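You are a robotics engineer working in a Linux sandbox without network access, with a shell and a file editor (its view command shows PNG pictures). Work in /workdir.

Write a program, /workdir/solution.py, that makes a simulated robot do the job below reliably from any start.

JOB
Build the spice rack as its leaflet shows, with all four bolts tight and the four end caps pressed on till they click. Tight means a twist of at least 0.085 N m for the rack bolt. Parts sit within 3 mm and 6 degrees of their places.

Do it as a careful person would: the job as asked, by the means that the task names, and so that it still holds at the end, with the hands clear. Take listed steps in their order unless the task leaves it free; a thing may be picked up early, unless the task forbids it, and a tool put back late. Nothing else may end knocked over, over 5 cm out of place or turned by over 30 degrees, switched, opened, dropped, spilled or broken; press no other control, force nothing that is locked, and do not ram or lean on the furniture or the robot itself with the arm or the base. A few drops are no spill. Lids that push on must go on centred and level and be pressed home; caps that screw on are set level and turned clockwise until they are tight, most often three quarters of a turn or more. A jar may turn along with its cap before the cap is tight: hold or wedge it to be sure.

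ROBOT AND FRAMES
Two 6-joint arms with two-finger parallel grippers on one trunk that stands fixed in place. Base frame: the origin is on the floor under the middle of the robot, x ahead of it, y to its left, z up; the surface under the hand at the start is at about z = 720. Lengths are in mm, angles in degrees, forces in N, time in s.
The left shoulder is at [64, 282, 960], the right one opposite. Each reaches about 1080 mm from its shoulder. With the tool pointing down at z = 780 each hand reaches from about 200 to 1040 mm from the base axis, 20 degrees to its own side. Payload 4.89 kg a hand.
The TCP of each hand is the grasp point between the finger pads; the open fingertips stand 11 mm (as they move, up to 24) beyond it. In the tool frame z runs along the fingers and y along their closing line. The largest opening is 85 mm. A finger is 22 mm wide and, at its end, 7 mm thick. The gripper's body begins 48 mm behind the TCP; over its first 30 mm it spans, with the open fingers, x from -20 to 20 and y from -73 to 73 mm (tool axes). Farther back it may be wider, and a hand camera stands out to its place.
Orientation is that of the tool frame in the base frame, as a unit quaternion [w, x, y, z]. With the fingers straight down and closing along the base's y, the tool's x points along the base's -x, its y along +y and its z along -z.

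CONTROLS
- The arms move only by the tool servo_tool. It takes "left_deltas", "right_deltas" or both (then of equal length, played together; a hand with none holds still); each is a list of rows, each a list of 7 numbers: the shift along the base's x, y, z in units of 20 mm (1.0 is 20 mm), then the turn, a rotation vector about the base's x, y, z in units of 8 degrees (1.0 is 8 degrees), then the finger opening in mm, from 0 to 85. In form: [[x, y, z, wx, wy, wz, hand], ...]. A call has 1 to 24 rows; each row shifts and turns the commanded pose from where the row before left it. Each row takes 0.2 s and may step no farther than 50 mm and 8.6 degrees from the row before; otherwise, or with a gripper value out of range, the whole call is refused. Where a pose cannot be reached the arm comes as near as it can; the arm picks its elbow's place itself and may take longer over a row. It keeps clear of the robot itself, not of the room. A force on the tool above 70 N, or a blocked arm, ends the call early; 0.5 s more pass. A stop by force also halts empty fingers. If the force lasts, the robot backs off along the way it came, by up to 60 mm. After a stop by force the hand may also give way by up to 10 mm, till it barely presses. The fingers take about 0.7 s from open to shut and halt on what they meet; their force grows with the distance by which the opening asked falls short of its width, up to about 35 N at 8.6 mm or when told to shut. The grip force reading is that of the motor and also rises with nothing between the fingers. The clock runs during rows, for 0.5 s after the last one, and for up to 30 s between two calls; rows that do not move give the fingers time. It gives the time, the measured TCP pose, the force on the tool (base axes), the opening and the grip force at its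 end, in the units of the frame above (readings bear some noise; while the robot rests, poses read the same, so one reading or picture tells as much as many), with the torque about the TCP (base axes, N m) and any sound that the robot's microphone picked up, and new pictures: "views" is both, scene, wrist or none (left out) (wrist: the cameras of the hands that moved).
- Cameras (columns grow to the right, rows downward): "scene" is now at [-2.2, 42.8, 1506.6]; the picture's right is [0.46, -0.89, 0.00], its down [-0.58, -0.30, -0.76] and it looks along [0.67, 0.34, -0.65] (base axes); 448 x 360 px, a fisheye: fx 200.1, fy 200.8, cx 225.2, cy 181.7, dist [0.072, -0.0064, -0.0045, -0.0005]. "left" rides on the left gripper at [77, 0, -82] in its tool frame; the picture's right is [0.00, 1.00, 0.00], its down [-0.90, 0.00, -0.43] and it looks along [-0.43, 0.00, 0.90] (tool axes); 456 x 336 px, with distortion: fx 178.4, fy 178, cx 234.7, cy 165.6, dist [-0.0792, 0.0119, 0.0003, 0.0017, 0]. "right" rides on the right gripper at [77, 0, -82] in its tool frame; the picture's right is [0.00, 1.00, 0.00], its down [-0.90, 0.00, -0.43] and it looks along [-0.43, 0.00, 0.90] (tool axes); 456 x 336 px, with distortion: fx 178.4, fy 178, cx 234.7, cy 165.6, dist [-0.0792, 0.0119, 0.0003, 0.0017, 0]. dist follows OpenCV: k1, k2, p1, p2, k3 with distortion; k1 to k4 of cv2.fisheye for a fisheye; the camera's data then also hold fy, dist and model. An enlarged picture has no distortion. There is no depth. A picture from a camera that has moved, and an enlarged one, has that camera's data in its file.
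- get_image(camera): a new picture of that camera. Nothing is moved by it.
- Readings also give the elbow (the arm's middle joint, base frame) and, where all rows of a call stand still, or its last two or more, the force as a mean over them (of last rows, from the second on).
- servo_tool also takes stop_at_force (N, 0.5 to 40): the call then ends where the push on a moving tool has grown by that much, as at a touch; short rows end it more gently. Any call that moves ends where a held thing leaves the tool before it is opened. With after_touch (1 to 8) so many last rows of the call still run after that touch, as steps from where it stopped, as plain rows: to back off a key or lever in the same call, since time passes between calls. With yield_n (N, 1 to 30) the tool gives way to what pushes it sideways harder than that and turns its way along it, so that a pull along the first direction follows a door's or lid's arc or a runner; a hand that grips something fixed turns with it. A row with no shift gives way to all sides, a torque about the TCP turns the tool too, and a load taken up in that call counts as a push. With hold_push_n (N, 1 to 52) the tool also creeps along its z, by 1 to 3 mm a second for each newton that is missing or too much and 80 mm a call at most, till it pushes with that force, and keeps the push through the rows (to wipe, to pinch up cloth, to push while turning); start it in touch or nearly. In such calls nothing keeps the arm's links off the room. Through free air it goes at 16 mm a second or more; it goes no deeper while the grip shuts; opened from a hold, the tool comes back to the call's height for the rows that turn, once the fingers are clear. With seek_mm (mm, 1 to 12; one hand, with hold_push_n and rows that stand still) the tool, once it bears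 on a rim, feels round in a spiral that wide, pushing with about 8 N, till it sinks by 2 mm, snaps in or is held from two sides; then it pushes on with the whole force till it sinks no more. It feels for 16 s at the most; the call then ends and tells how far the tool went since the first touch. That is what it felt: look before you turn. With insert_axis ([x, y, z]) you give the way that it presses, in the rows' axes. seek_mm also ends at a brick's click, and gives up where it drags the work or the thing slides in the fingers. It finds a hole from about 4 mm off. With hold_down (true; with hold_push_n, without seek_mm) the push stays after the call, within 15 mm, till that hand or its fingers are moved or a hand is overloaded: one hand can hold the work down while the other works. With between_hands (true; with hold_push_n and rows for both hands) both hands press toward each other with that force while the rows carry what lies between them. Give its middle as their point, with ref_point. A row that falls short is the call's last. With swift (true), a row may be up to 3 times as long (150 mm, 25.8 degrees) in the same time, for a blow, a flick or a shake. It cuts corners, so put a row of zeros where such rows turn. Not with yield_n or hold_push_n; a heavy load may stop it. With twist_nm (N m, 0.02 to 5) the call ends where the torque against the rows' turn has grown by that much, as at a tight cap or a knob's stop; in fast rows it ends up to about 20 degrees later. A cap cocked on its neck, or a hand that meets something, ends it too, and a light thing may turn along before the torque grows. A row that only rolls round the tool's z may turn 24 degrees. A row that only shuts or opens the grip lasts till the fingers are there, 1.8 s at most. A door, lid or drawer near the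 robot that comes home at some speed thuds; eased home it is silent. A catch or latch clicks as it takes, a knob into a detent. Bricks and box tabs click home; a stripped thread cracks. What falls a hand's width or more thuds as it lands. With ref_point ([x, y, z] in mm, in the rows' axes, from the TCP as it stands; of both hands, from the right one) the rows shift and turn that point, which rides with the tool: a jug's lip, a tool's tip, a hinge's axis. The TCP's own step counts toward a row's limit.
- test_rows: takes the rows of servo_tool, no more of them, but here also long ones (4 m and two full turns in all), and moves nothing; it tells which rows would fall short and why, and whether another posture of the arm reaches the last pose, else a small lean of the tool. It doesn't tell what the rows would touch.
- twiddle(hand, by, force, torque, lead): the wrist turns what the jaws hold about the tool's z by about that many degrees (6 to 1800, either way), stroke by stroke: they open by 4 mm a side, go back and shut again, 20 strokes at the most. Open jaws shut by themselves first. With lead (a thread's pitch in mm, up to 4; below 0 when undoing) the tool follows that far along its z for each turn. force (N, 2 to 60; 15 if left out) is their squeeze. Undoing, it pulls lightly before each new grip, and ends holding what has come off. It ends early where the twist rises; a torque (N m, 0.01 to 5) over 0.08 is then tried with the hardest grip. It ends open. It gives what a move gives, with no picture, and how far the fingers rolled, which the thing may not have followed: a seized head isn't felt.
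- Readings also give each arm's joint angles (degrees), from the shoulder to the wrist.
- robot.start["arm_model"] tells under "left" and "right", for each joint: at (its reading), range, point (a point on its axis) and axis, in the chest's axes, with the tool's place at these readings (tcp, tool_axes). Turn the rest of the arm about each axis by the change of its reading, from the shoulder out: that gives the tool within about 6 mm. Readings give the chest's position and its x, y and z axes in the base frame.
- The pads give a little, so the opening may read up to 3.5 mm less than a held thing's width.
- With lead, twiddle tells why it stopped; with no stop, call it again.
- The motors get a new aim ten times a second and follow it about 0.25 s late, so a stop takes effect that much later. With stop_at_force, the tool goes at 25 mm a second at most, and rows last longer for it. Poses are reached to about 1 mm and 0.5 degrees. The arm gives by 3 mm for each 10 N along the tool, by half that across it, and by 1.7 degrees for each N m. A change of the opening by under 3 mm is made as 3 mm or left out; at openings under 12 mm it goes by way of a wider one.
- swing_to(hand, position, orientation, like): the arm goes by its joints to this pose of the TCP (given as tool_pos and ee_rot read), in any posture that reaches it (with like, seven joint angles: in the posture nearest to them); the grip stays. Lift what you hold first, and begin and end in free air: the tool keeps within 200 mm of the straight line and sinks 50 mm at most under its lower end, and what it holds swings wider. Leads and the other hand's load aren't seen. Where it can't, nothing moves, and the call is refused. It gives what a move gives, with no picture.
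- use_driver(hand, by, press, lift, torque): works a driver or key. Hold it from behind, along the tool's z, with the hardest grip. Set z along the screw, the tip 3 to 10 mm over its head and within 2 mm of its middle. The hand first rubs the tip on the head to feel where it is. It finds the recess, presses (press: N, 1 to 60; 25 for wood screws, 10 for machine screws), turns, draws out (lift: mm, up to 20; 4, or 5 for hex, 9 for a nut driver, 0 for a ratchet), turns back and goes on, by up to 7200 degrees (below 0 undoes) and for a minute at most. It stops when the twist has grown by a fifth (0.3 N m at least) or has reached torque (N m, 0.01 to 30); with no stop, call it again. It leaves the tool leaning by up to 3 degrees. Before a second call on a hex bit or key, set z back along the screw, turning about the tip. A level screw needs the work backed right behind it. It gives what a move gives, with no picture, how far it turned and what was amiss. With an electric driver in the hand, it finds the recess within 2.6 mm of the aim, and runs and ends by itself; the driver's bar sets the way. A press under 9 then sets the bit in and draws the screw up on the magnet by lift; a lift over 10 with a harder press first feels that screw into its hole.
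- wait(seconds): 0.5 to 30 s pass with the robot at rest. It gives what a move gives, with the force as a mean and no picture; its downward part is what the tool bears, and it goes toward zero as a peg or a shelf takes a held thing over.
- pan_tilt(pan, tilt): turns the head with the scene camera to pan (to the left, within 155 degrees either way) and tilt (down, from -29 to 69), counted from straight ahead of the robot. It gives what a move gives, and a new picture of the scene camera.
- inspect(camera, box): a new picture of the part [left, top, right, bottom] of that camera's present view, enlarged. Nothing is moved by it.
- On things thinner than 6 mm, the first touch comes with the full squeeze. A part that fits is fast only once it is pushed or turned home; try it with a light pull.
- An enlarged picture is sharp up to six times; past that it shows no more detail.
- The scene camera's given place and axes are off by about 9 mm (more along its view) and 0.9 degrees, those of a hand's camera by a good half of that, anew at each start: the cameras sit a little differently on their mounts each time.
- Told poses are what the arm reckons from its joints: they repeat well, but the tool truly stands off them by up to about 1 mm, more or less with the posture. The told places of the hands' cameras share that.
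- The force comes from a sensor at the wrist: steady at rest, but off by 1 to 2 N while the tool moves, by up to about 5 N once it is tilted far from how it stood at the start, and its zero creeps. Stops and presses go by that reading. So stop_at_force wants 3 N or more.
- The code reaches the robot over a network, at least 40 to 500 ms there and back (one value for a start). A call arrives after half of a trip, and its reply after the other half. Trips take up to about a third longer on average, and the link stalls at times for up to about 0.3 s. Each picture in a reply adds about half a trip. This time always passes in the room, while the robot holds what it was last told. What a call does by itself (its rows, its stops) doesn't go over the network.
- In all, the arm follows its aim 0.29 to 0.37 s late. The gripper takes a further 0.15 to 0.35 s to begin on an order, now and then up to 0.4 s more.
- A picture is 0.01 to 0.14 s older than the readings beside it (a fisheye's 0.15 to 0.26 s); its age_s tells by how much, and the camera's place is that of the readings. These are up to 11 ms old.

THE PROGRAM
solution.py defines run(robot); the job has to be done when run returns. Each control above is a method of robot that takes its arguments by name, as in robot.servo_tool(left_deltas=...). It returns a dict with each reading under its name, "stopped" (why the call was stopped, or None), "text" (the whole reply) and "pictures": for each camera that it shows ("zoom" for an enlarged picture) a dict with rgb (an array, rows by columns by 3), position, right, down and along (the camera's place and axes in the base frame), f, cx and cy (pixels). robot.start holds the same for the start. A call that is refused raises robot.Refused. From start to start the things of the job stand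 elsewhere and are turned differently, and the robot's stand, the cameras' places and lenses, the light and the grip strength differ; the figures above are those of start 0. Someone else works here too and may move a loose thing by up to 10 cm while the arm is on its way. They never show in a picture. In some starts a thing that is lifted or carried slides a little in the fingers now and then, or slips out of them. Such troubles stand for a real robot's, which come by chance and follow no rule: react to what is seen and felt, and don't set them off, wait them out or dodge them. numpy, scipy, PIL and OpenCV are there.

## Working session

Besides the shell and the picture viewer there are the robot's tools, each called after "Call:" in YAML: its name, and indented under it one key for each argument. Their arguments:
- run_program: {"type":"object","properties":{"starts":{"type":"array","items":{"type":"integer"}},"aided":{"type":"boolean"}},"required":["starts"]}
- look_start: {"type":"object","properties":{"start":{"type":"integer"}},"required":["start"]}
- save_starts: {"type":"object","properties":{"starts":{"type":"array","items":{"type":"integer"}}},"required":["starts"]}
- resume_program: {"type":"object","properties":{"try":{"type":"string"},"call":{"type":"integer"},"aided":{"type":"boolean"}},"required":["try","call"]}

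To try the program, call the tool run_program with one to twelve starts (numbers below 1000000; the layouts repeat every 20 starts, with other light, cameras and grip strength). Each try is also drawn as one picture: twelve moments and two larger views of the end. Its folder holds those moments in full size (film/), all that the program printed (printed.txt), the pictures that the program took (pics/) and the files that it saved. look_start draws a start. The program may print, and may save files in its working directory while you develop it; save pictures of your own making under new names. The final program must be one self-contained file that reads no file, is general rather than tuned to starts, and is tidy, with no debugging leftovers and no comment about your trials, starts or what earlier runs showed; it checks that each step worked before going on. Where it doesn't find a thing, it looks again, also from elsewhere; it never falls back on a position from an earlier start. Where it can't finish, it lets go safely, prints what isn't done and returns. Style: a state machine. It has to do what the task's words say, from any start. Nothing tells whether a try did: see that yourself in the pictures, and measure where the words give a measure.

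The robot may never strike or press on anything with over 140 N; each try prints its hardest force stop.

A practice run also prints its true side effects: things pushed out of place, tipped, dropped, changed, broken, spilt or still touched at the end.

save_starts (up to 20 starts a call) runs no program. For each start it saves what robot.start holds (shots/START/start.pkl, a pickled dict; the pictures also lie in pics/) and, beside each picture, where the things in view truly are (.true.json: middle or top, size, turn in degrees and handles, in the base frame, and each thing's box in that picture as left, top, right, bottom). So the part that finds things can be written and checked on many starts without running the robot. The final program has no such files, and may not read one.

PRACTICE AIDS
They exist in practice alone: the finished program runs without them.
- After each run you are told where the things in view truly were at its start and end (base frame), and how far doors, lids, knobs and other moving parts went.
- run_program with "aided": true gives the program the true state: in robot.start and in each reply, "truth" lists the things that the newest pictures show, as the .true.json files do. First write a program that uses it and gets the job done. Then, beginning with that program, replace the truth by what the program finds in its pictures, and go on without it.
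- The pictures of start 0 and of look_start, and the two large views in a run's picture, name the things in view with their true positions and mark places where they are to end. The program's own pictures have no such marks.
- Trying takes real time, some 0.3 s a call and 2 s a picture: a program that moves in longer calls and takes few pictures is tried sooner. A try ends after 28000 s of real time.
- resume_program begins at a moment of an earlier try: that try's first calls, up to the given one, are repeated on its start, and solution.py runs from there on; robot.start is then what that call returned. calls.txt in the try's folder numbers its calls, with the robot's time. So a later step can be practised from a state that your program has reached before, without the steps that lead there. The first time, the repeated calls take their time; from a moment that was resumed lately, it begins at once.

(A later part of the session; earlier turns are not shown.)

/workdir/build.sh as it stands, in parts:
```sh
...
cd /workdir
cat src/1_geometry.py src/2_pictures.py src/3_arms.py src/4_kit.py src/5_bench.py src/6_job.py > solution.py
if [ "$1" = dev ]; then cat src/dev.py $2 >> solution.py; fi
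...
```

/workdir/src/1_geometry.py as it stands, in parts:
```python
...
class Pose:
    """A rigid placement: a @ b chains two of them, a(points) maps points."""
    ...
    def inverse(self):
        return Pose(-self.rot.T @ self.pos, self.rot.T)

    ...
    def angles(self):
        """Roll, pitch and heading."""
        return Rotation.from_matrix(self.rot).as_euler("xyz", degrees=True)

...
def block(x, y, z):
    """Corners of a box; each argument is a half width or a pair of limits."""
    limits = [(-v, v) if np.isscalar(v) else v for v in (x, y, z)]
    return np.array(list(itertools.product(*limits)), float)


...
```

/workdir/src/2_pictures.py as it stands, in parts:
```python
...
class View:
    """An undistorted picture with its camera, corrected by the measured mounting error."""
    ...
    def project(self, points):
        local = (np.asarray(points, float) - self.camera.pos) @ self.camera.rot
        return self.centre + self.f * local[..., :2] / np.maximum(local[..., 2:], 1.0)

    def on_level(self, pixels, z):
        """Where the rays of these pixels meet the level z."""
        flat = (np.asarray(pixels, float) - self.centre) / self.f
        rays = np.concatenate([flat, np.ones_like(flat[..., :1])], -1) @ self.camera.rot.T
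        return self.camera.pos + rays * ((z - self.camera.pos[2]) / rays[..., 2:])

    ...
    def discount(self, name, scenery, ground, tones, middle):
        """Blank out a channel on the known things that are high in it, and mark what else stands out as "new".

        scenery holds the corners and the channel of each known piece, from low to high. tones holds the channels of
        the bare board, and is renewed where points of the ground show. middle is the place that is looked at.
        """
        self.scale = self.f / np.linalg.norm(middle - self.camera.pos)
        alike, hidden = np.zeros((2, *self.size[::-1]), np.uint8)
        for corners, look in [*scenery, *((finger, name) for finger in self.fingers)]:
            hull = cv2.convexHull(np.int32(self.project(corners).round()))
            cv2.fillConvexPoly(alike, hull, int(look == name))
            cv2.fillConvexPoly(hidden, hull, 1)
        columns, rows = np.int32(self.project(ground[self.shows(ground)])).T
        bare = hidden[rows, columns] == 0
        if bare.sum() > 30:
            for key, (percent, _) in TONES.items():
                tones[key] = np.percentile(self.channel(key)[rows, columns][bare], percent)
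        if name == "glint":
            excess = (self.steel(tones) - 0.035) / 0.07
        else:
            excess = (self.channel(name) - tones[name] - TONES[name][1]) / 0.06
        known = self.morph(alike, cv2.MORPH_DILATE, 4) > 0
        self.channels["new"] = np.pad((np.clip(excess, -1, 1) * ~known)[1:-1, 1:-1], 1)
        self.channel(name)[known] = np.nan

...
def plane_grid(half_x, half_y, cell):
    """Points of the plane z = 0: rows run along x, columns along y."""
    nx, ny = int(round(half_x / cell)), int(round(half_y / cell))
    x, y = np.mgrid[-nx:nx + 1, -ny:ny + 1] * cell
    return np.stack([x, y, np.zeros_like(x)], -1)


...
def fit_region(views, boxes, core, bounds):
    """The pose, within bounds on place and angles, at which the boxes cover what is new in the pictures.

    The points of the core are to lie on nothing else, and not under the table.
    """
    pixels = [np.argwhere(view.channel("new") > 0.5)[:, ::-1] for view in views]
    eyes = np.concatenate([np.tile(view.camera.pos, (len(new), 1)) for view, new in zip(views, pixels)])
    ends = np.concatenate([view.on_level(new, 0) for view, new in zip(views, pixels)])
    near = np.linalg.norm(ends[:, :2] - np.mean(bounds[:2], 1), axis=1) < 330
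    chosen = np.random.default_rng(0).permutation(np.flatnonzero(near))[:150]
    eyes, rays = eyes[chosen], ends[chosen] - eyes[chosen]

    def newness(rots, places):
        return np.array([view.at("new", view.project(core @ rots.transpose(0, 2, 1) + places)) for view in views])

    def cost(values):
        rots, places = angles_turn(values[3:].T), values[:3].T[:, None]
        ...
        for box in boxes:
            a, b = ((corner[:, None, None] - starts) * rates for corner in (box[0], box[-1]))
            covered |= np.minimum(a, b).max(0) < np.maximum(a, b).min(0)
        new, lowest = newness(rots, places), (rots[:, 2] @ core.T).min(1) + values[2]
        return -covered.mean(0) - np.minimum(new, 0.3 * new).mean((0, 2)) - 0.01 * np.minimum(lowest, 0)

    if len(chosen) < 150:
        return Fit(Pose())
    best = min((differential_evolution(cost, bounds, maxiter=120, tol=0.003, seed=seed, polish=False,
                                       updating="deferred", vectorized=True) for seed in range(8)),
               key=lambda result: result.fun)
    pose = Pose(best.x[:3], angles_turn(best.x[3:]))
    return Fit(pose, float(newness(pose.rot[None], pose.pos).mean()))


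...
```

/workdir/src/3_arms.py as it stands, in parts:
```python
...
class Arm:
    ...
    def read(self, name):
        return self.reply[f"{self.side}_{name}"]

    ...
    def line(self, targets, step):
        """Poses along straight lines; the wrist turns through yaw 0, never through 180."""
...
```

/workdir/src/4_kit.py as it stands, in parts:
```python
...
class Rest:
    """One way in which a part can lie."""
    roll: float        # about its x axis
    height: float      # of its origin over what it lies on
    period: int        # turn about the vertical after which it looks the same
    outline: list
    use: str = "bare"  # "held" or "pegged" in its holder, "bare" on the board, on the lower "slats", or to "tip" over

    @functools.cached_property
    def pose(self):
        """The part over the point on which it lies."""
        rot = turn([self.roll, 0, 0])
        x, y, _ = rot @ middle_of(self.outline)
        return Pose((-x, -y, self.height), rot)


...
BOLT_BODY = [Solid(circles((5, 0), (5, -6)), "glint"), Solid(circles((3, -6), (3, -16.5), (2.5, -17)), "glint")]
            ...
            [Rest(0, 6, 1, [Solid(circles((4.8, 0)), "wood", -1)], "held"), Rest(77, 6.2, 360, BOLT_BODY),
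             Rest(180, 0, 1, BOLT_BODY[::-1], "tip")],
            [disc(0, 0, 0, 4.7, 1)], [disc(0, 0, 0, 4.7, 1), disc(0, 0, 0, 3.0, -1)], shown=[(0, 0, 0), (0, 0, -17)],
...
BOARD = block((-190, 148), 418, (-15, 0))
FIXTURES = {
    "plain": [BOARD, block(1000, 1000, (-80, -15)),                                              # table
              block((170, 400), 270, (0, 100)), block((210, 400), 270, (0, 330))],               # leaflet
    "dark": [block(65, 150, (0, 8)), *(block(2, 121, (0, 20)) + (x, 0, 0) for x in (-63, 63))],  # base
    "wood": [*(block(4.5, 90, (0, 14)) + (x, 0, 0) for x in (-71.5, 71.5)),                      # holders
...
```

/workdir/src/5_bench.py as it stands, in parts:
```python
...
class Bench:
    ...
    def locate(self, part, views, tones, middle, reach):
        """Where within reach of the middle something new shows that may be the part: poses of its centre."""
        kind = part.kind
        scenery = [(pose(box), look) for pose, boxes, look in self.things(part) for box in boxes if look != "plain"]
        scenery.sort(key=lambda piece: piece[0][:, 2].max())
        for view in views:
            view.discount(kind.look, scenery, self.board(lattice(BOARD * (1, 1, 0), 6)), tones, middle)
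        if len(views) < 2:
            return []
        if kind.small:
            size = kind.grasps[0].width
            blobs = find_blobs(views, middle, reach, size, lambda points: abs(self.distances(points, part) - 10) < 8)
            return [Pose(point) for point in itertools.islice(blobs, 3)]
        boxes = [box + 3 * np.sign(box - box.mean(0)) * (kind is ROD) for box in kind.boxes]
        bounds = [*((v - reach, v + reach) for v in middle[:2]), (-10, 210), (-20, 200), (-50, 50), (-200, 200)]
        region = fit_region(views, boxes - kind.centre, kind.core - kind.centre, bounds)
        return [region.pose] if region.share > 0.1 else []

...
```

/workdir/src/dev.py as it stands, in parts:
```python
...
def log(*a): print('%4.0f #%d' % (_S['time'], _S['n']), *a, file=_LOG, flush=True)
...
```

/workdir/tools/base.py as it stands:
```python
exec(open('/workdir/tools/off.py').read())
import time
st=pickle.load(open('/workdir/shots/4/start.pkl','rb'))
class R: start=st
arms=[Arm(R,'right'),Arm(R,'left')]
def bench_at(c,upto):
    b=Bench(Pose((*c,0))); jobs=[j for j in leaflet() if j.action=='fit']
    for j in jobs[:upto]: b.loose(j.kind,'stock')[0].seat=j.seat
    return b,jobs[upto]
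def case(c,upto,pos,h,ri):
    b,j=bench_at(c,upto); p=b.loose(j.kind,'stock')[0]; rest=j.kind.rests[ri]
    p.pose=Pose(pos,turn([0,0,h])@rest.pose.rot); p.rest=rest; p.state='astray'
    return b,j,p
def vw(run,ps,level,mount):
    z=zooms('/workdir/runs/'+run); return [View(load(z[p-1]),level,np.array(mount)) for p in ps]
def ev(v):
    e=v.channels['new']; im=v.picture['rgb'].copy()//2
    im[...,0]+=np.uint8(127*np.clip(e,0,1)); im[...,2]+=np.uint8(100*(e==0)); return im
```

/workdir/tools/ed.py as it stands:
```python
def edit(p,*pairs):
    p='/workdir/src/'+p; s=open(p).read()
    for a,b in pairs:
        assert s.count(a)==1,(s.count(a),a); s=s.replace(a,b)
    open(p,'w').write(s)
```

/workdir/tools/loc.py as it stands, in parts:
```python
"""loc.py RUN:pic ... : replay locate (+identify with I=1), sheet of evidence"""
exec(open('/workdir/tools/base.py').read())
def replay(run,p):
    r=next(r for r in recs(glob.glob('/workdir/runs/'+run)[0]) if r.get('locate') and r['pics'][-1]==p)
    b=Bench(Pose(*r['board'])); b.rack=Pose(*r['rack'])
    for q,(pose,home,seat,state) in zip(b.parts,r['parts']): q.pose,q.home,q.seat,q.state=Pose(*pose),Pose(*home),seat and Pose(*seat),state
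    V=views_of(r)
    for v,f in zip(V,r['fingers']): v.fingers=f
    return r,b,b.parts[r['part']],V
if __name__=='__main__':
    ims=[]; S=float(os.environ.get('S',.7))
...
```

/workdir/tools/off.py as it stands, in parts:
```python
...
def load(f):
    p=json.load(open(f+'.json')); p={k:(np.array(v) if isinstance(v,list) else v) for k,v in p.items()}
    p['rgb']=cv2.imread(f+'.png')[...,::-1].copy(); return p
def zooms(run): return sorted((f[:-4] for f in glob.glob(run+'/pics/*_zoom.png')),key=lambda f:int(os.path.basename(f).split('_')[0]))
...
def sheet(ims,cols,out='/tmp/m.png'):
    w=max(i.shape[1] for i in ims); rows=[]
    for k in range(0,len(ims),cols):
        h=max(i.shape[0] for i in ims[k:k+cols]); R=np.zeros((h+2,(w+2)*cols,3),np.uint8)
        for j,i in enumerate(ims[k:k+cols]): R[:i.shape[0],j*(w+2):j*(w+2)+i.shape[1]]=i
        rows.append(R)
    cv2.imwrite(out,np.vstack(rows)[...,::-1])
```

```bash
cd /workdir && sed -n '/1633 #857   examine/,$p' runs/033_start13/log.txt | grep -v "settled\|rack True\|hold p\|pattern\|JOB" | cut -c1-175; sed -n '/1394 #668   find_missing/,$p' runs/033_start5/log.txt | grep -v "settled\|rack True\|hold p\|pattern\|JOB" | cut -c1-175; S=0.75 python3 tools/loc.py 033_start5:117,121,133 033_start13:168,172,176
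```

```text
1633 #857   examine p252 True [ 654.8 -179.2    0. ] [180.   0.  65.] rest 3 T-d [-0.8  0.2 -0.3] yaw 154.0 tilt 180 cpu 143
1633 #857   plan right o29 c0 y-25 t30 s366 y135 t60 s302 rest 2 [ 666.57 -166.48    9.25] h90.02 cpu 144
1645 #861 TROUBLE in pick the fingers did not get hold of the end cap
1648 #863   find_missing
1662 #871     locate p256 4 views at [ 655. -179.   10.] -> [ 653. -180.   11.] cpu 144
1662 #871     identify 4 views [ 654.6 -179.2   -0.1] [180.   0.  64.] rest 3 1.39/0.90 T-d [-0.6  0.2 -0.2] yaw 154.0 tilt 180
1662 #871   examine p256 True [ 654.6 -179.2    0. ] [180.   0.  64.] rest 3 T-d [-0.6  0.2 -0.3] yaw 154.0 tilt 180 cpu 146
1662 #871   plan right o29 c0 y-26 t30 s365 y135 t60 s302 rest 2 [ 666.57 -166.48    9.25] h90.02 cpu 147
1673 #874 TROUBLE in pick the fingers did not get hold of the end cap
1676 #876   find_missing
1689 #884     locate p260 4 views at [ 655. -179.   10.] -> [ 653. -180.   11.] cpu 147
1689 #884     identify 4 views [ 654.8 -179.2    0.1] [180.   0.  65.] rest 3 1.42/0.91 T-d [-0.8  0.2 -0.4] yaw 154.0 tilt 180
1689 #884   examine p260 True [ 654.8 -179.2    0. ] [180.   0.  65.] rest 3 T-d [-0.8  0.2 -0.3] yaw 154.0 tilt 180 cpu 149
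1689 #884   plan right o29 c0 y-25 t30 s365 y135 t60 s302 rest 2 [ 666.57 -166.48    9.25] h90.02 cpu 150
1699 #886 TROUBLE in pick the fingers did not get hold of the end cap
1702 #888   find_missing
1715 #896     locate p264 4 views at [ 655. -179.   10.] -> [ 653. -179.   11.] cpu 150
1715 #896     identify 4 views [ 654.7 -179.1   -0.1] [180.   0.  64.] rest 3 1.45/0.89 T-d [-0.7  0.1 -0.2] yaw 154.0 tilt 180
1715 #896   examine p264 True [ 654.7 -179.1    0. ] [180.   0.  64.] rest 3 T-d [-0.7  0.1 -0.3] yaw 154.0 tilt 180 cpu 153
1727 #902   measure end cap p267 [-0.28  0.16  0.  ] h-0.23 share 1.00 T-d [-0.2 -0.3  0.3] yaw -90.0 tilt 0
1727 #902   plan right o29 c0 y0 t3 s174 y-0 t3 s32 cpu 153
1751 #917     feel True gap 1.2 o 18.7 F [0.2, 0.4, 1.5] T [-0.09, 0.06, -0.01]
1755 #921   measure end cap p269 [0.57 0.16 0.  ] h-0.23 share 1.00 T-d [-0.5 -0.2  0.4] yaw -90.0 tilt 0
1755 #921   finish
1761 #922 END jobs left 0 cpu 153
1394 #668   find_missing
1397 #670   measure end cap p215 [0.94 0.44 0.  ] h0.23 share 1.00 T-d [-74.4 -27.9  -3.7] yaw -101.0 tilt 90
1405 #676     locate p218 3 views at [ 701. -272.   15.] -> [ 677. -300.   13.] cpu 167
1420 #684     locate p222 4 views at [ 677. -300.   13.] -> [ 675. -299.   15.] cpu 167
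1420 #684     identify 4 views [ 676.  -291.3    9.2] [ 90.   0. 173.] rest 2 1.26/0.80 T-d [ 0.2  0.5 -0.2] yaw -101.0 tilt 90
1420 #684   examine p222 True [ 676.  -291.3    9.2] [ 90.   0. 173.] rest 2 T-d [ 0.2  0.5 -0.2] yaw -101.0 tilt 90 cpu 169
1420 #684   plan right o26 c64 y15 t0 s301 y-158 t0 s223 rest 2 [ 759.45 -340.07    9.25] h-0.00 cpu 172
1453 #696     feel True gap 0.2 o 23.3 F [0.4, -0.1, 0.3] T [-0.01, 0.01, 0.02]
1456 #698   find_missing
1464 #701   measure end cap p223 [-0.09  0.03  0.  ] h-0.00 share 1.00 T-d [ 10.7 -57.9  -3.7] yaw 95.0 tilt 90
1476 #709     locate p227 4 views at [ 759. -331.    9.] -> [ 761. -332.   10.] cpu 173
1476 #709     identify 4 views [ 760.  -339.4    9.3] [90.  0.  0.] rest 2 1.35/0.94 T-d [ 0.   0.1 -0.3] yaw 95.0 tilt 90
1476 #709   examine p227 True [ 760.  -339.4    9.2] [90.  0.  0.] rest 2 T-d [ 0.   0.1 -0.2] yaw 95.0 tilt 90 cpu 175
1476 #709   plan right o29 c0 y-90 t60 s198 y-0 t30 s392 rest 0 [ 701.15 -272.26   24.5 ] h-0.00 cpu 175
1510 #722     feel True gap -0.1 o 18.9 F [1.2, -0.5, 0.7] T [-0.02, 0.1, 0.09]
1524 #730   measure end cap p230 [0.45 0.09 0.  ] h-0.23 share 1.00 T-d [-0.6  0.2  0.3] yaw 180.0 tilt 0
1524 #730   plan right o29 c0 y-0 t3 s283 y0 t3 s33 cpu 175
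1544 #739     feel True gap -0.3 o 18.9 F [0.2, -0.5, 1.2] T [0.03, 0.04, 0.04]
1550 #743   measure end cap p232 [-0.31 -0.06  0.  ] h-0.00 share 1.00 T-d [-0.5  0.6  0.4] yaw -180.0 tilt 0
1557 #749   measure end cap p235 [-0.08 -0.23  0.  ] h-0.16 share 1.00 T-d [-40.2 438.3 159.3] yaw -180.0 tilt 0
1557 #749   plan right o29 c0 y0 t0 s222 y0 t0 s82 cpu 175
1568 #754 DROP end cap row 1 of 11 [ 749.21 -272.33  167.82]
1570 #755 TROUBLE in carry dropped on purpose
1570 #755     at [ 749.4 -272.2  237.6] h180.00 from [ 749.21 -272.33   22.  ] to [ 810.31 -104.3   180.9 ]
1572 #756   find_missing
1580 #762     locate p238 3 views at [ 749. -272.   15.] -> [ 753. -272.   13.] cpu 176
1590 #768     locate p241 3 views at [ 753. -272.   13.] -> [ 752. -273.   15.] cpu 176
1590 #768     identify 3 views [ 749.8 -272.5   22.7] [0. 0. 0.] rest 0 2.07/1.00 T-d [-40.8 438.5 158.6] yaw -180.0 tilt 0
1590 #768   examine p241 True [ 749.8 -272.5   22. ] [0. 0. 0.] rest 0 T-d [-40.8 438.5 159.3] yaw -180.0 tilt 0 cpu 177
1598 #772   plan right o29 c0 y-0 t0 s222 y0 t0 s82 cpu 178
1624 #786     feel True gap -0.2 o 18.9 F [0.3, -0.5, 0.9] T [0.06, -0.01, 0.03]
1629 #790   measure end cap p245 [ 0.22 -0.33  0.  ] h0.23 share 1.00 T-d [ -0.3 270.6   0.4] yaw -90.0 tilt 0
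1629 #790   finish
1634 #791 END jobs left 0 cpu 178
033_start5 p117 guard rod -> [] 7s
033_start5 p121 guard rod -> [] 8s
033_start5 p133 guard rod -> [([978.0, -47.0, 62.0], [95.0, 3.0, 90.0])] 7s
033_start13 p168 guard rod -> [] 8s
033_start13 p172 guard rod -> [] 8s
033_start13 p176 guard rod -> [] 8s
```

View /tmp/m.png

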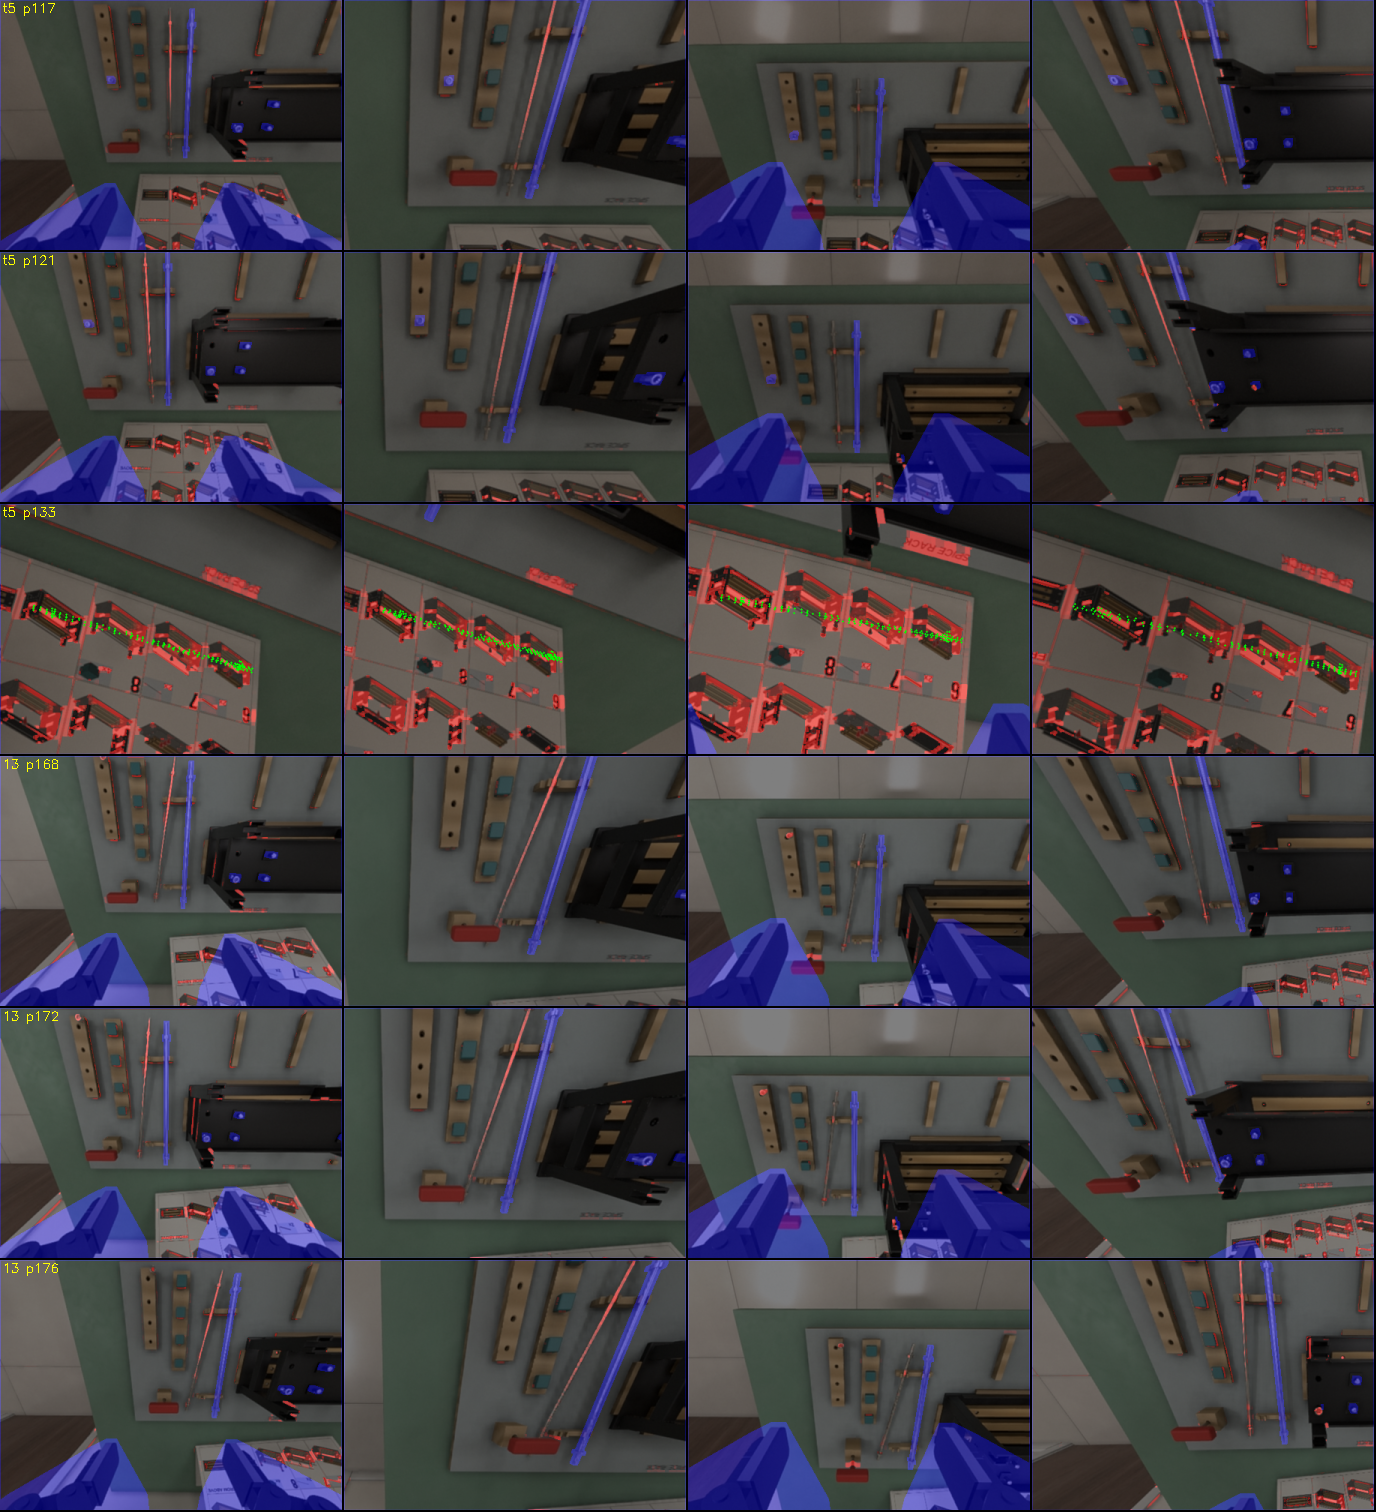

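```bash
cd /workdir && cat > /tmp/e.py <<'E'
exec(open('/workdir/tools/ed.py').read())
edit('4_kit.py',('''    "plain": [BOARD, block(1000, 1000, (-80, -15)),                                              # table
              block((170, 400), 270, (0, 100)), block((210, 400), 270, (0, 330))],               # leaflet
''','''    "plain": [BOARD, block(1000, 1000, (-80, -15))],                                             # table
    "print": [block((170, 400), 270, (0, 100)), block((210, 400), 270, (0, 330))],               # leaflet
'''),
('''             Rest(180, 0, 1, BOLT_BODY[::-1], "tip")],''','''             Rest(180, 0, 1, BOLT_BODY[::-1], "tip"), Rest(0, 17, 1, BOLT_BODY, "poised")],'''),
('''    use: str = "bare"  # "held" or "pegged" in its holder, "bare" on the board, on the lower "slats", or to "tip" over
''','''    # "held" or "pegged" in its holder, "bare" on the board, on the lower "slats", "poised" by chance, or to "tip" over
    use: str = "bare"
'''))
edit('2_pictures.py',('int(look == name))','int(look in (name, "print")))'))
edit('5_bench.py',("        return [region.pose] if region.share > 0.1 else []","        print('share', round(region.share, 2), region.pose.pos.round(), region.pose.angles.round())\n        return [region.pose] if region.share > 0.1 else []"))
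E
python3 /tmp/e.py; I=1 S=0.75 python3 tools/loc.py 033_start5:117,121,133 033_start13:168,172,176,71
```

```text
share -0.02 [ 814. -118.  191.] [157.  -1.   1.]
033_start5 p117 guard rod -> [] 7s
share 0.07 [ 732. -210.   20.] [158.   0. 180.]
033_start5 p121 guard rod -> [] 7s
share 0.15 [929. -83.   5.] [-163.    0.  106.]
033_start5 p133 guard rod -> [([929.0, -83.0, 5.0], [-163.0, 0.0, 106.0])]
     [933.3 -80.9   0.7] [ 63.   2. 104.] rest 1 0.85/0.73 T-d [-193.3  -89.1   18.3] tilt 9 14s
share 0.1 [ 783. -173.   15.] [118.  -4. 171.]
033_start13 p168 guard rod -> [([783.0, -173.0, 15.0], [118.0, -4.0, 171.0])]
     [ 783.5 -173.    14.1] [ 28.  -4. 171.] rest 1 1.66/0.94 T-d [-0.5  0.  -0.1] tilt 32 13s
share -0.1 [835. -87. 188.] [ 49. -10.  -3.]
033_start13 p172 guard rod -> [] 7s
share 0.04 [ 661. -154.   24.] [126.   4.  -9.]
033_start13 p176 guard rod -> [] 8s
033_start13 p71 bolt -> [([643.0, -274.0, 30.0], [0.0, 0.0, 0.0])]
     [ 643.4 -274.2   32.2] [ 0.  0. -1.] rest 3 1.77/0.99 T-d [-0.4  0.2  0.3] tilt 0 3s
```

View /tmp/m.png

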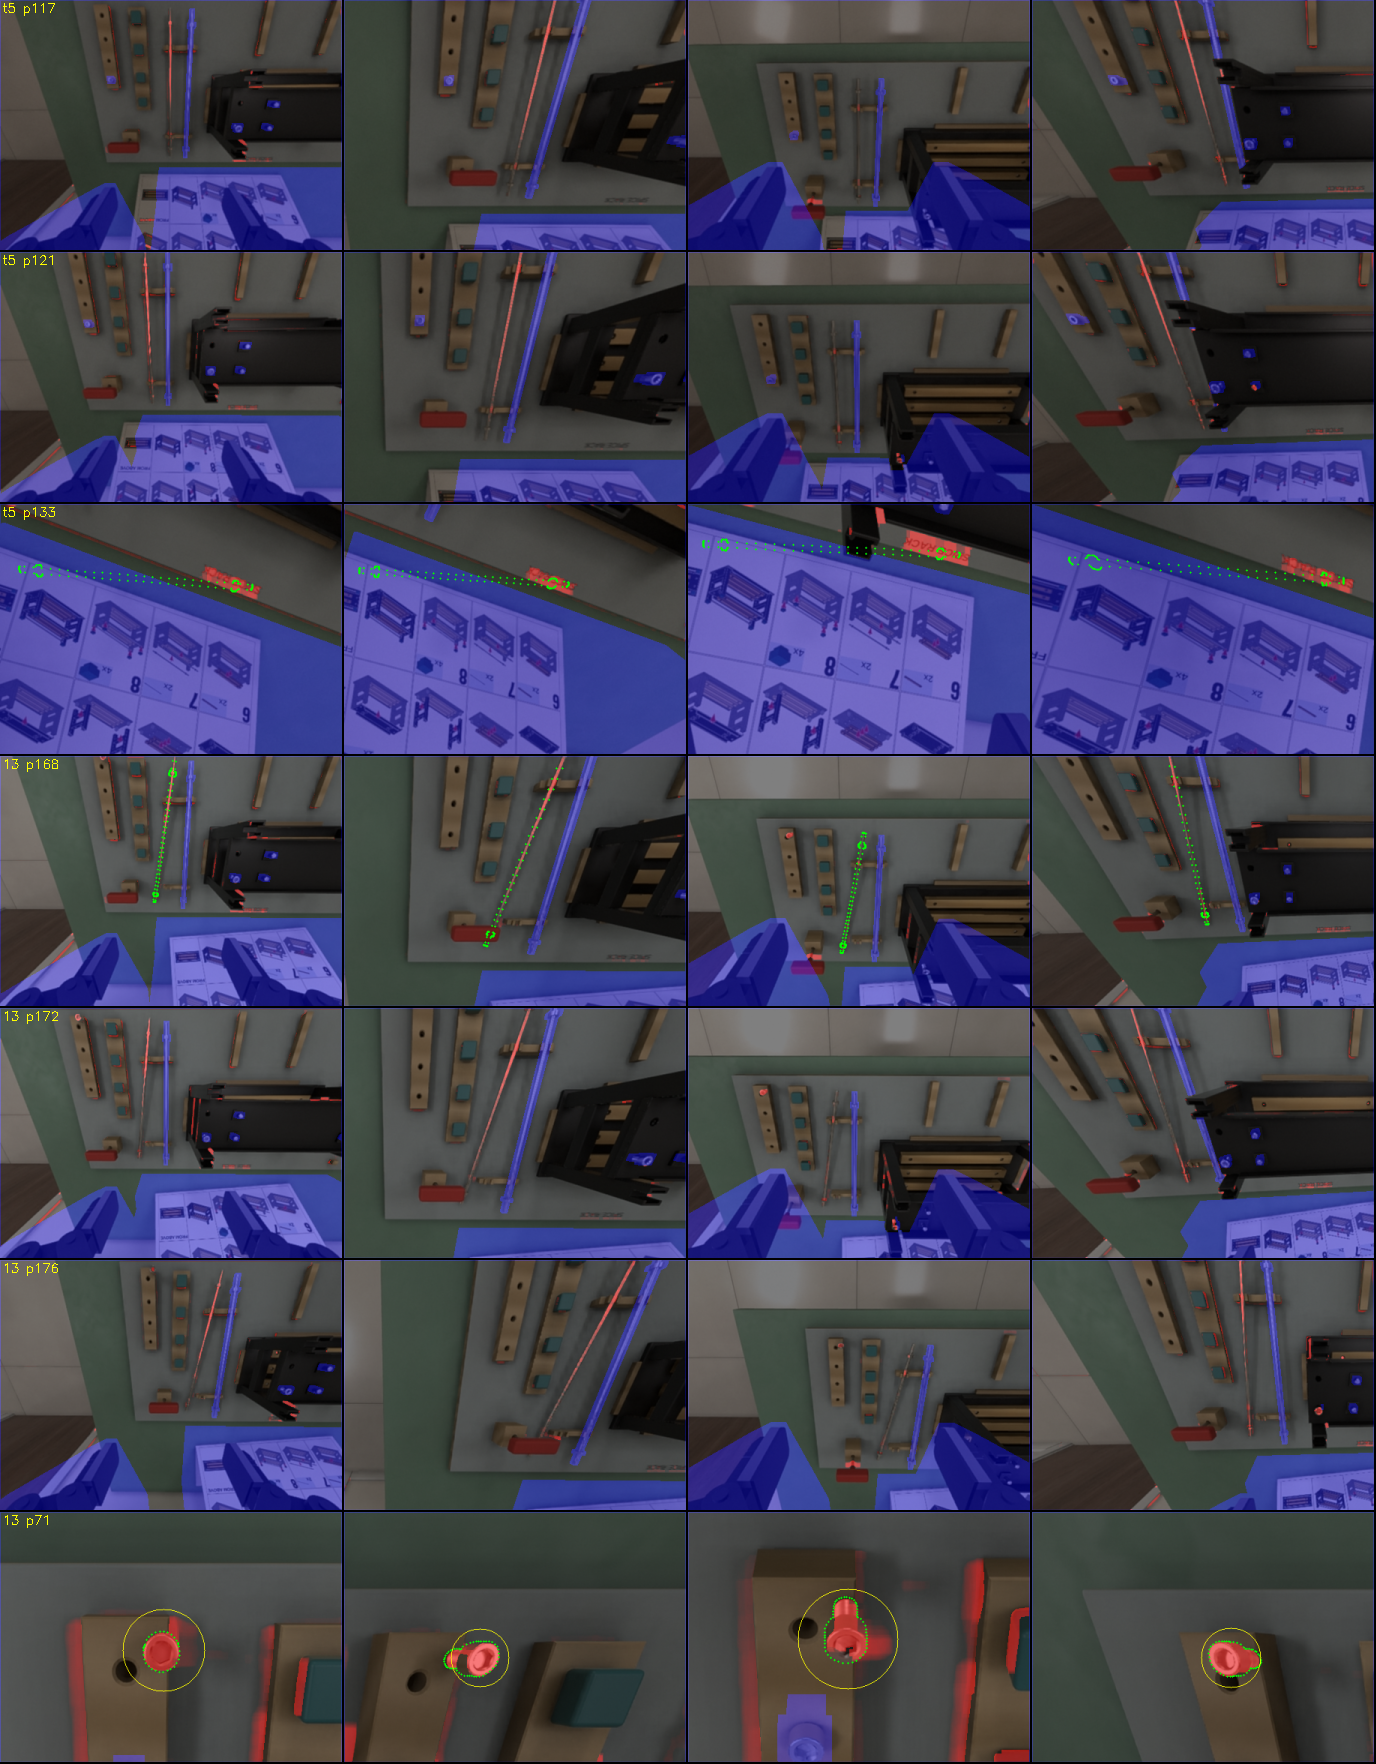

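```bash
cd /workdir && cat > /tmp/t3.py <<'E'
exec(open('/workdir/tools/base.py').read())
C=[(710,80),(660,-20),(760,130),(760,30),(710,-20),(760,30),(610,130),(610,-20),(660,80),(810,-70),(660,30),(760,30),(710,30),(810,80),(710,130),(760,80),(760,30),(660,-20),(810,-20),(760,-20)]
ims=[];seen=set()
for run in sorted(glob.glob('/workdir/runs/0[23]*_start*')):
    k=int(run.split('start')[1])%20
    if k in seen or not os.path.exists(run+'/log.txt'): continue
    z=zooms(run)
    if not z or 'scene' not in json.dumps(json.load(open(z[0]+'.json'))) and False: continue
    seen.add(k); v=View(load(z[0]),735.)
    g=Pose((C[k][0]+150,C[k][1],0))(plane_grid(150,450,2.5))[::-1,::-1]
    im=cv2.remap(v.picture['rgb'],v.project(g).astype(np.float32),None,cv2.INTER_LINEAR).copy()
    for y in (-270,270): cv2.line(im,(int(180-y/2.5),0),(int(180-y/2.5),120),(255,0,0),1)
    cv2.line(im,(0,52),(360,52),(255,0,0),1); cv2.putText(im,str(k),(2,12),0,.45,(255,255,0)); ims.append(im)
sheet(ims,4)
src=open('/workdir/tools/loc.py').read().split("if __name__")[0]
E
python3 /tmp/t3.py; cat > /tmp/t4.py <<'E'
src=open('/workdir/tools/loc.py').read().split("if __name__")[0]; exec(src)
r,b,part,V=replay('033_start5',133)
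print(b.board.inverse()(V[0].on_level(np.array([[205,568-504],[262,592-504],[203,578-504],[258,600-504]])/.75,0)))
E
python3 /tmp/t4.py
```

```text
[[138.28 -38.27   0.  ]
 [139.6   45.15   0.  ]
 [148.84 -35.52   0.  ]
 [149.56  46.11   0.  ]]
```

View /tmp/m.png

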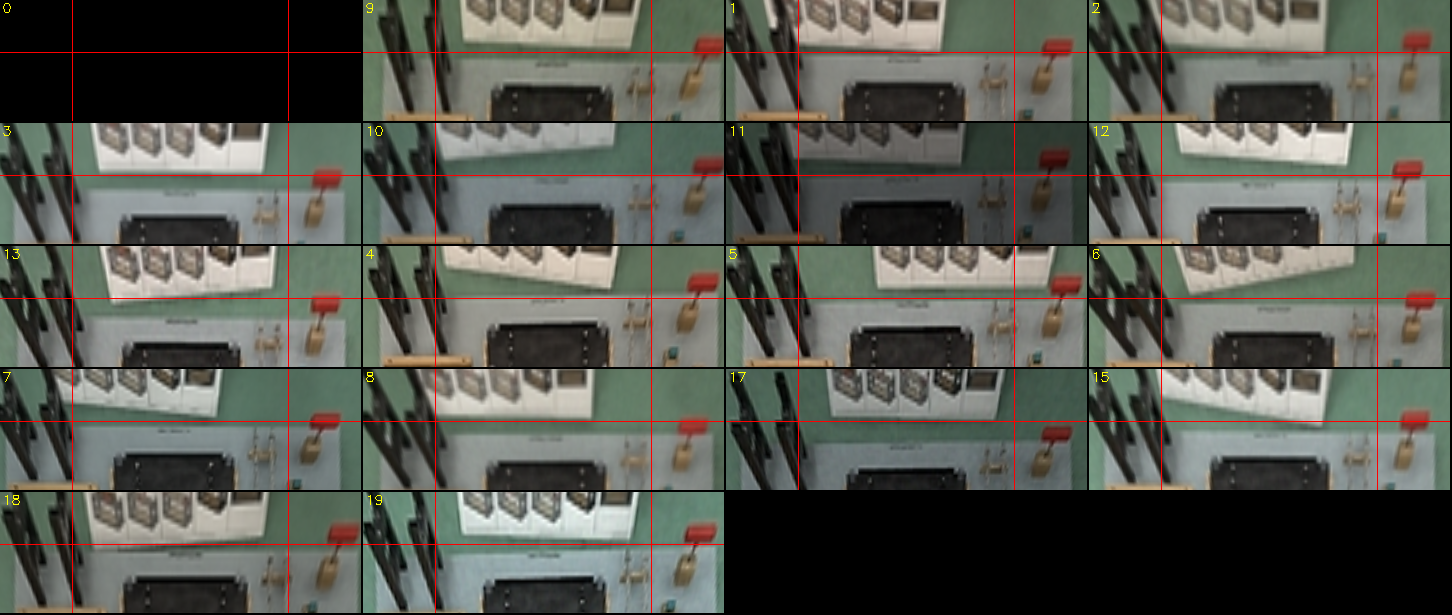

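```bash
cd /workdir && cat > /tmp/e.py <<'E'
exec(open('/workdir/tools/ed.py').read())
edit('4_kit.py',('''    "print": [block((170, 400), 270, (0, 100)), block((210, 400), 270, (0, 330))],               # leaflet
''','''    "print": [block((170, 400), 370, (0, 100)), block((210, 400), 370, (0, 330)),                # leaflet
              block((138, 148), 46, (-15, 0))],                                                  # lettering
'''))
edit('2_pictures.py',('''    """The pose, within bounds on place and angles, at which the boxes cover what is new in the pictures.
''','''    """The pose, within one of the bounds on place and angles, at which the boxes cover what is new in the pictures.
'''),
('np.mean(bounds[:2], 1)','np.mean(bounds[0][:2], 1)'),
('''    best = min((differential_evolution(cost, bounds, maxiter=120, tol=0.003, seed=seed, polish=False,
                                       updating="deferred", vectorized=True) for seed in range(8)),
''','''    best = min((differential_evolution(cost, limits, maxiter=120, tol=0.003, seed=seed, polish=False,
                                       updating="deferred", vectorized=True) for seed, limits in enumerate(4 * bounds)),
'''))
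edit('5_bench.py',('''        bounds = [*((v - reach, v + reach) for v in middle[:2]), (-10, 210), (-20, 200), (-50, 50), (-200, 200)]
''','''        bounds = [[*((v - reach, v + reach) for v in middle[:2]), heights, (-20, 200), (-pitch, pitch), (-200, 200)]
                  for heights, pitch in (((-10, 35), 12), ((15, 210), 50), ((-10, 210), 12))]
'''),('region.share > 0.1 else','region.share > 0 else'))
E
python3 /tmp/e.py; S=0.75 python3 tools/loc.py 033_start5:117,121,125,129,133,142 033_start13:168,172,176,180 032_start9:60,64,72,76,29,45 032_start7:33,37 032_start2:70
```

```text
share 0.03 [ 735. -210.   19.] [-14.  -0. 180.]
033_start5 p117 guard rod -> [([735.0, -210.0, 19.0], [-14.0, -0.0, 180.0])] 9s
share 0.07 [ 733. -211.   19.] [169.   0. 180.]
033_start5 p121 guard rod -> [([733.0, -211.0, 19.0], [169.0, 0.0, 180.0])] 10s
share 0.04 [ 717. -210.   21.] [   1.   -1. -180.]
033_start5 p125 guard rod -> [([717.0, -210.0, 21.0], [1.0, -1.0, -180.0])] 9s
share 0.06 [ 740. -211.   19.] [ 158.    0. -180.]
033_start5 p129 guard rod -> [([740.0, -211.0, 19.0], [158.0, 0.0, -180.0])] 10s
share -0.04 [930. -93. 152.] [49.  3.  4.]
033_start5 p133 guard rod -> [] 10s
share -0.04 [883. -69. 178.] [ 91. -22.  18.]
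033_start5 p142 guard rod -> [] 12s
share 0.1 [ 783. -173.   15.] [113.  -4. 171.]
033_start13 p168 guard rod -> [([783.0, -173.0, 15.0], [113.0, -4.0, 171.0])] 10s
share 0.11 [ 782. -173.   14.] [113.  -3. 171.]
033_start13 p172 guard rod -> [([782.0, -173.0, 14.0], [113.0, -3.0, 171.0])] 10s
share 0.06 [ 764. -170.   17.] [124.   4.  -9.]
033_start13 p176 guard rod -> [([764.0, -170.0, 17.0], [124.0, 4.0, -9.0])] 11s
share 0.07 [ 790. -174.   18.] [ 81.  -6. 171.]
033_start13 p180 guard rod -> [([790.0, -174.0, 18.0], [81.0, -6.0, 171.0])] 10s
share -0.06 [762.  72. 209.] [20.  2. 91.]
032_start9 p60 side frame -> [] 7s
share 0.0 [1027.  208.   32.] [ 104.  -10. -179.]
032_start9 p64 side frame -> [] 3s
share 0.65 [693. 246.  25.] [76. -0. 82.]
032_start9 p72 side frame -> [([693.0, 246.0, 25.0], [76.0, -0.0, 82.0])] 11s
share 0.87 [690. 247.  22.] [81. -2. 86.]
032_start9 p76 side frame -> [([690.0, 247.0, 22.0], [81.0, -2.0, 86.0])] 10s
share 0.86 [719. 226.  15.] [23. -1. 87.]
032_start9 p29 slat -> [([719.0, 226.0, 15.0], [23.0, -1.0, 87.0])] 4s
share 0.81 [880. 281.  79.] [  -0.   -2. -178.]
032_start9 p45 side frame -> [([880.0, 281.0, 79.0], [-0.0, -2.0, -178.0])] 11s
share 0.71 [668. 360.  22.] [77. -0. -3.]
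032_start7 p33 side frame -> [([668.0, 360.0, 22.0], [77.0, -0.0, -3.0])] 12s
share 0.63 [675. 357.  18.] [100.  -1. 180.]
032_start7 p37 side frame -> [([675.0, 357.0, 18.0], [100.0, -1.0, 180.0])] 12s
share 0.76 [620. 131.  13.] [ 4. -1. 90.]
032_start2 p70 upper shelf -> [([620.0, 131.0, 13.0], [4.0, -1.0, 90.0])] 6s
```

```bash
cd /workdir && for s in 4 7 11; do awk '/JOB fit upper shelf/{on=1} /JOB fit bolt/{on=0} on' runs/024_start$s/log.txt | tail -8 | cut -c1-150; echo; done; echo; for k in "slat" "side frame" "bolt" "guard rod" "end cap"; do echo "== $k"; for f in runs/0[23]*/log.txt; do awk -v K="JOB fit $k" '/JOB/{if(g) print g; g=""; on=index($0,K)} on&&/ rest [0-9] \[/{on=0} on&&/feel (True|False)/{for(i=1;i<=NF;i++) if($i=="gap") g=g" "$(i+1)} on&&/touch/{g=g" T"$NF}' $f; done | awk '{n++; if(NF>1||$1>1.5||$1<-2) s=s" |"$0} END{print n, s}' | cut -c1-700; done
```

```text
 304 #166   plan right y90 t0 s280 y90 t0 s143
 320 #173   hold insert p51 [ 0.08 -0.    0.  ] -0.0 share 0.52 T-d [-0.4  0.8  0.6] yaw -90.0 tilt 0
 322 #174     settled [-0.11 -0.03] 0.15
 326 #175     feel True gap 24.1 o 78.8 F [-1.0, 0.3, -1.0] T [0.14, 0.01, 0.01]
 328 #177   hold insert p52 [0. 0. 0.] 0.0 share 0.14 T-d [-0.1  0.4 -0.6] yaw -90.0 tilt 6
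 330 #178     settled [0.2  0.07] -0.01
 338 #180     feel True gap 3.7 o 78.8 F [0.5, 0.8, 1.0] T [-0.27, 0.12, 0.05]
 345 #184   measure upper shelf p53 [-0.04 -0.6   0.  ] y0.08 share 0.90 T-d [-0.3  0.6  2.7] yaw -90.0 tilt 1

 310 #165   plan right y90 t0 s356 y90 t0 s225
 329 #175   hold insert p51 [0. 0. 0.] 0.0 share 0.32 T-d [0.2 0.1 0.9] yaw -90.0 tilt 0
 336 #180     settled [-0.54 -0.53] 0.32
 341 #181     feel True gap 24.2 o 78.8 F [-0.4, -0.7, -0.2] T [0.22, 0.0, -0.04]
 343 #183   hold insert p52 [0. 0. 0.] 0.0 share 0.23 T-d [ 0.4 -0.4 -0.6] yaw -90.0 tilt 5
 344 #184     settled [ 0.16 -0.03] -0.17
 353 #186     feel True gap 3.4 o 78.8 F [-0.3, -0.7, 2.3] T [-0.19, -0.06, 0.05]
 360 #190   measure upper shelf p53 [0.75 0.79 0.  ] y-0.08 share 0.91 T-d [ 0.2 -0.1  2.7] yaw -90.0 tilt 1

 343 #163 JOB fit upper shelf [  0.   0. 133.]
 349 #167   rack [759.76  29.23   0.  ] y0.17 n4 miss 0.20 tilt 16
 352 #169   measure upper shelf p50 [-0.83  0.04  0.  ] y-0.06 share 1.00 T-d [ 0.2  1.  -0.3] yaw -90.0 tilt 0
 352 #169   plan right y90 t0 s210 y90 t0 s76
 374 #179   hold insert p51 [0. 0. 0.] 0.0 share 0.12 T-d [-0.6  0.3 -5.5] yaw -90.0 tilt 0
 381 #183     settled [0.13 0.05] 0.15
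 390 #185     feel True gap 5.6 o 78.7 F [-0.3, 0.1, -1.4] T [-0.23, -0.03, -0.04]
 397 #189   measure upper shelf p52 [-0.11 -0.38  0.  ] y0.06 share 1.00 T-d [-0.1  0.9 -0.3] yaw -90.0 tilt 0


== slat
156  | 1.6 | 2.2 | 2.3 | 15.8 15.4 16.3 15.6 15.8 16.1 16.6 16.7 16.0 1.8 | 14.3 13.9 14.5 15.9 15.0 14.5 14.7 15.7 15.5 1.0 | 17.7 15.8 15.5 16.8 17.4 16.7 16.9 16.0 17.6 3.4 | 14.9 14.4 15.0 15.6 15.2 14.0 15.0 15.2 14.0 -0.3 | 2.4 | 2.5 | 2.7 | 17.4 17.4 14.0 13.7 13.5 13.7 13.4 13.2 13.6 13.8 13.7 13.7 13.7 13.8 13.7 13.8 13.8 13.8 31.5 | 14.9 14.6 14.8 14.7 14.6 14.3 14.7 13.9 14.0 -1.4 | 11.4 11.6 11.8 11.3 12.0 11.6 11.5 11.2 11.7 2.0 | 13.4 13.9 14.2 13.6 14.1 13.8 13.6 13.6 14.1 0.5 | 12.7 13.2 13.2 12.6 13.1 12.9 12.7 12.7 13.3 6.9 4.0 | 12.4 11.7 11.9 11.0 11.3 10.9 10.6 10.4 11.0 3.6 | 12.8 12.9 12.8 12.8 12.6 12.7 12.7 12.6 12.7 -0.7 | -2.3 | -2.1 T-0.20 | 2.5 T-0.30 | 2.3 T-0.2
== side frame
71  | 25.3 25.5 3.4 25.3 25.6 4.3 4.3 5.6 26.4 5.1 | 5.4
== bolt
114  | 3.2 | 5.5 | 3.6 | 3.9 | 3.3 | 1.4 -2.0 | -7.5 | -8.1 | -3.3 | -3.2 | -2.9
== guard rod
37  | 6.4 | 10.1 -0.6 | 9.3 -0.9 | -3.9 | 10.3 6.4 9.3 4.8 4.8 4.8 4.7 4.7 -2.4 T-0.70 | 6.5 6.5 -0.4
== end cap
113  | 7.7 7.5 7.9 7.8 8.1 7.9 2.1 | 12.1 12.3 12.8 12.8 12.6 12.5 12.6 -0.1 | 12.7 13.1 13.4 12.8 13.6 12.9 12.8 -0.2 | 12.7 12.9 12.6 13.2 12.5 13.3 12.7 -0.3 | 12.5 13.4 12.9 13.0 12.5 13.0 13.2 0.4 | 12.3 12.4 12.6 12.5 11.8 12.2 12.6 -0.3 | 12.4 12.6 12.5 12.8 12.8 12.7 15.4 0.6 | 5.2 | 4.8 | 5.0 | 5.0 | 5.0 | 5.0 | 5.1 | 5.3 | 5.0 | 5.0 | 5.2 | 5.1 | 5.1 | 4.9 | 4.9 | 12.9 12.8 12.9 12.8 12.6 12.9 12.9 -0.2 | 12.7 12.5 12.7 12.6 12.6 12.6 12.6 0.1 | 7.2 7.7 2.4 | 12.7 13.0 13.0 12.9 12.8 12.9 12.9 -0.1 | 12.6 12.8 12.8 12.8 12.8 12.8 12.6 0.1 | 12.5 12.5 12.7 12.8 12.4 12.6 12.5 3.6 4.6 -0.2 | 12.9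 13.0 12.9 13.0 12.8 12.9 12.9 -0.0 | 12.6 12.7 12.8 12.6 14.9 12.5 12.5 -0.2 | 12.7 12.9
```

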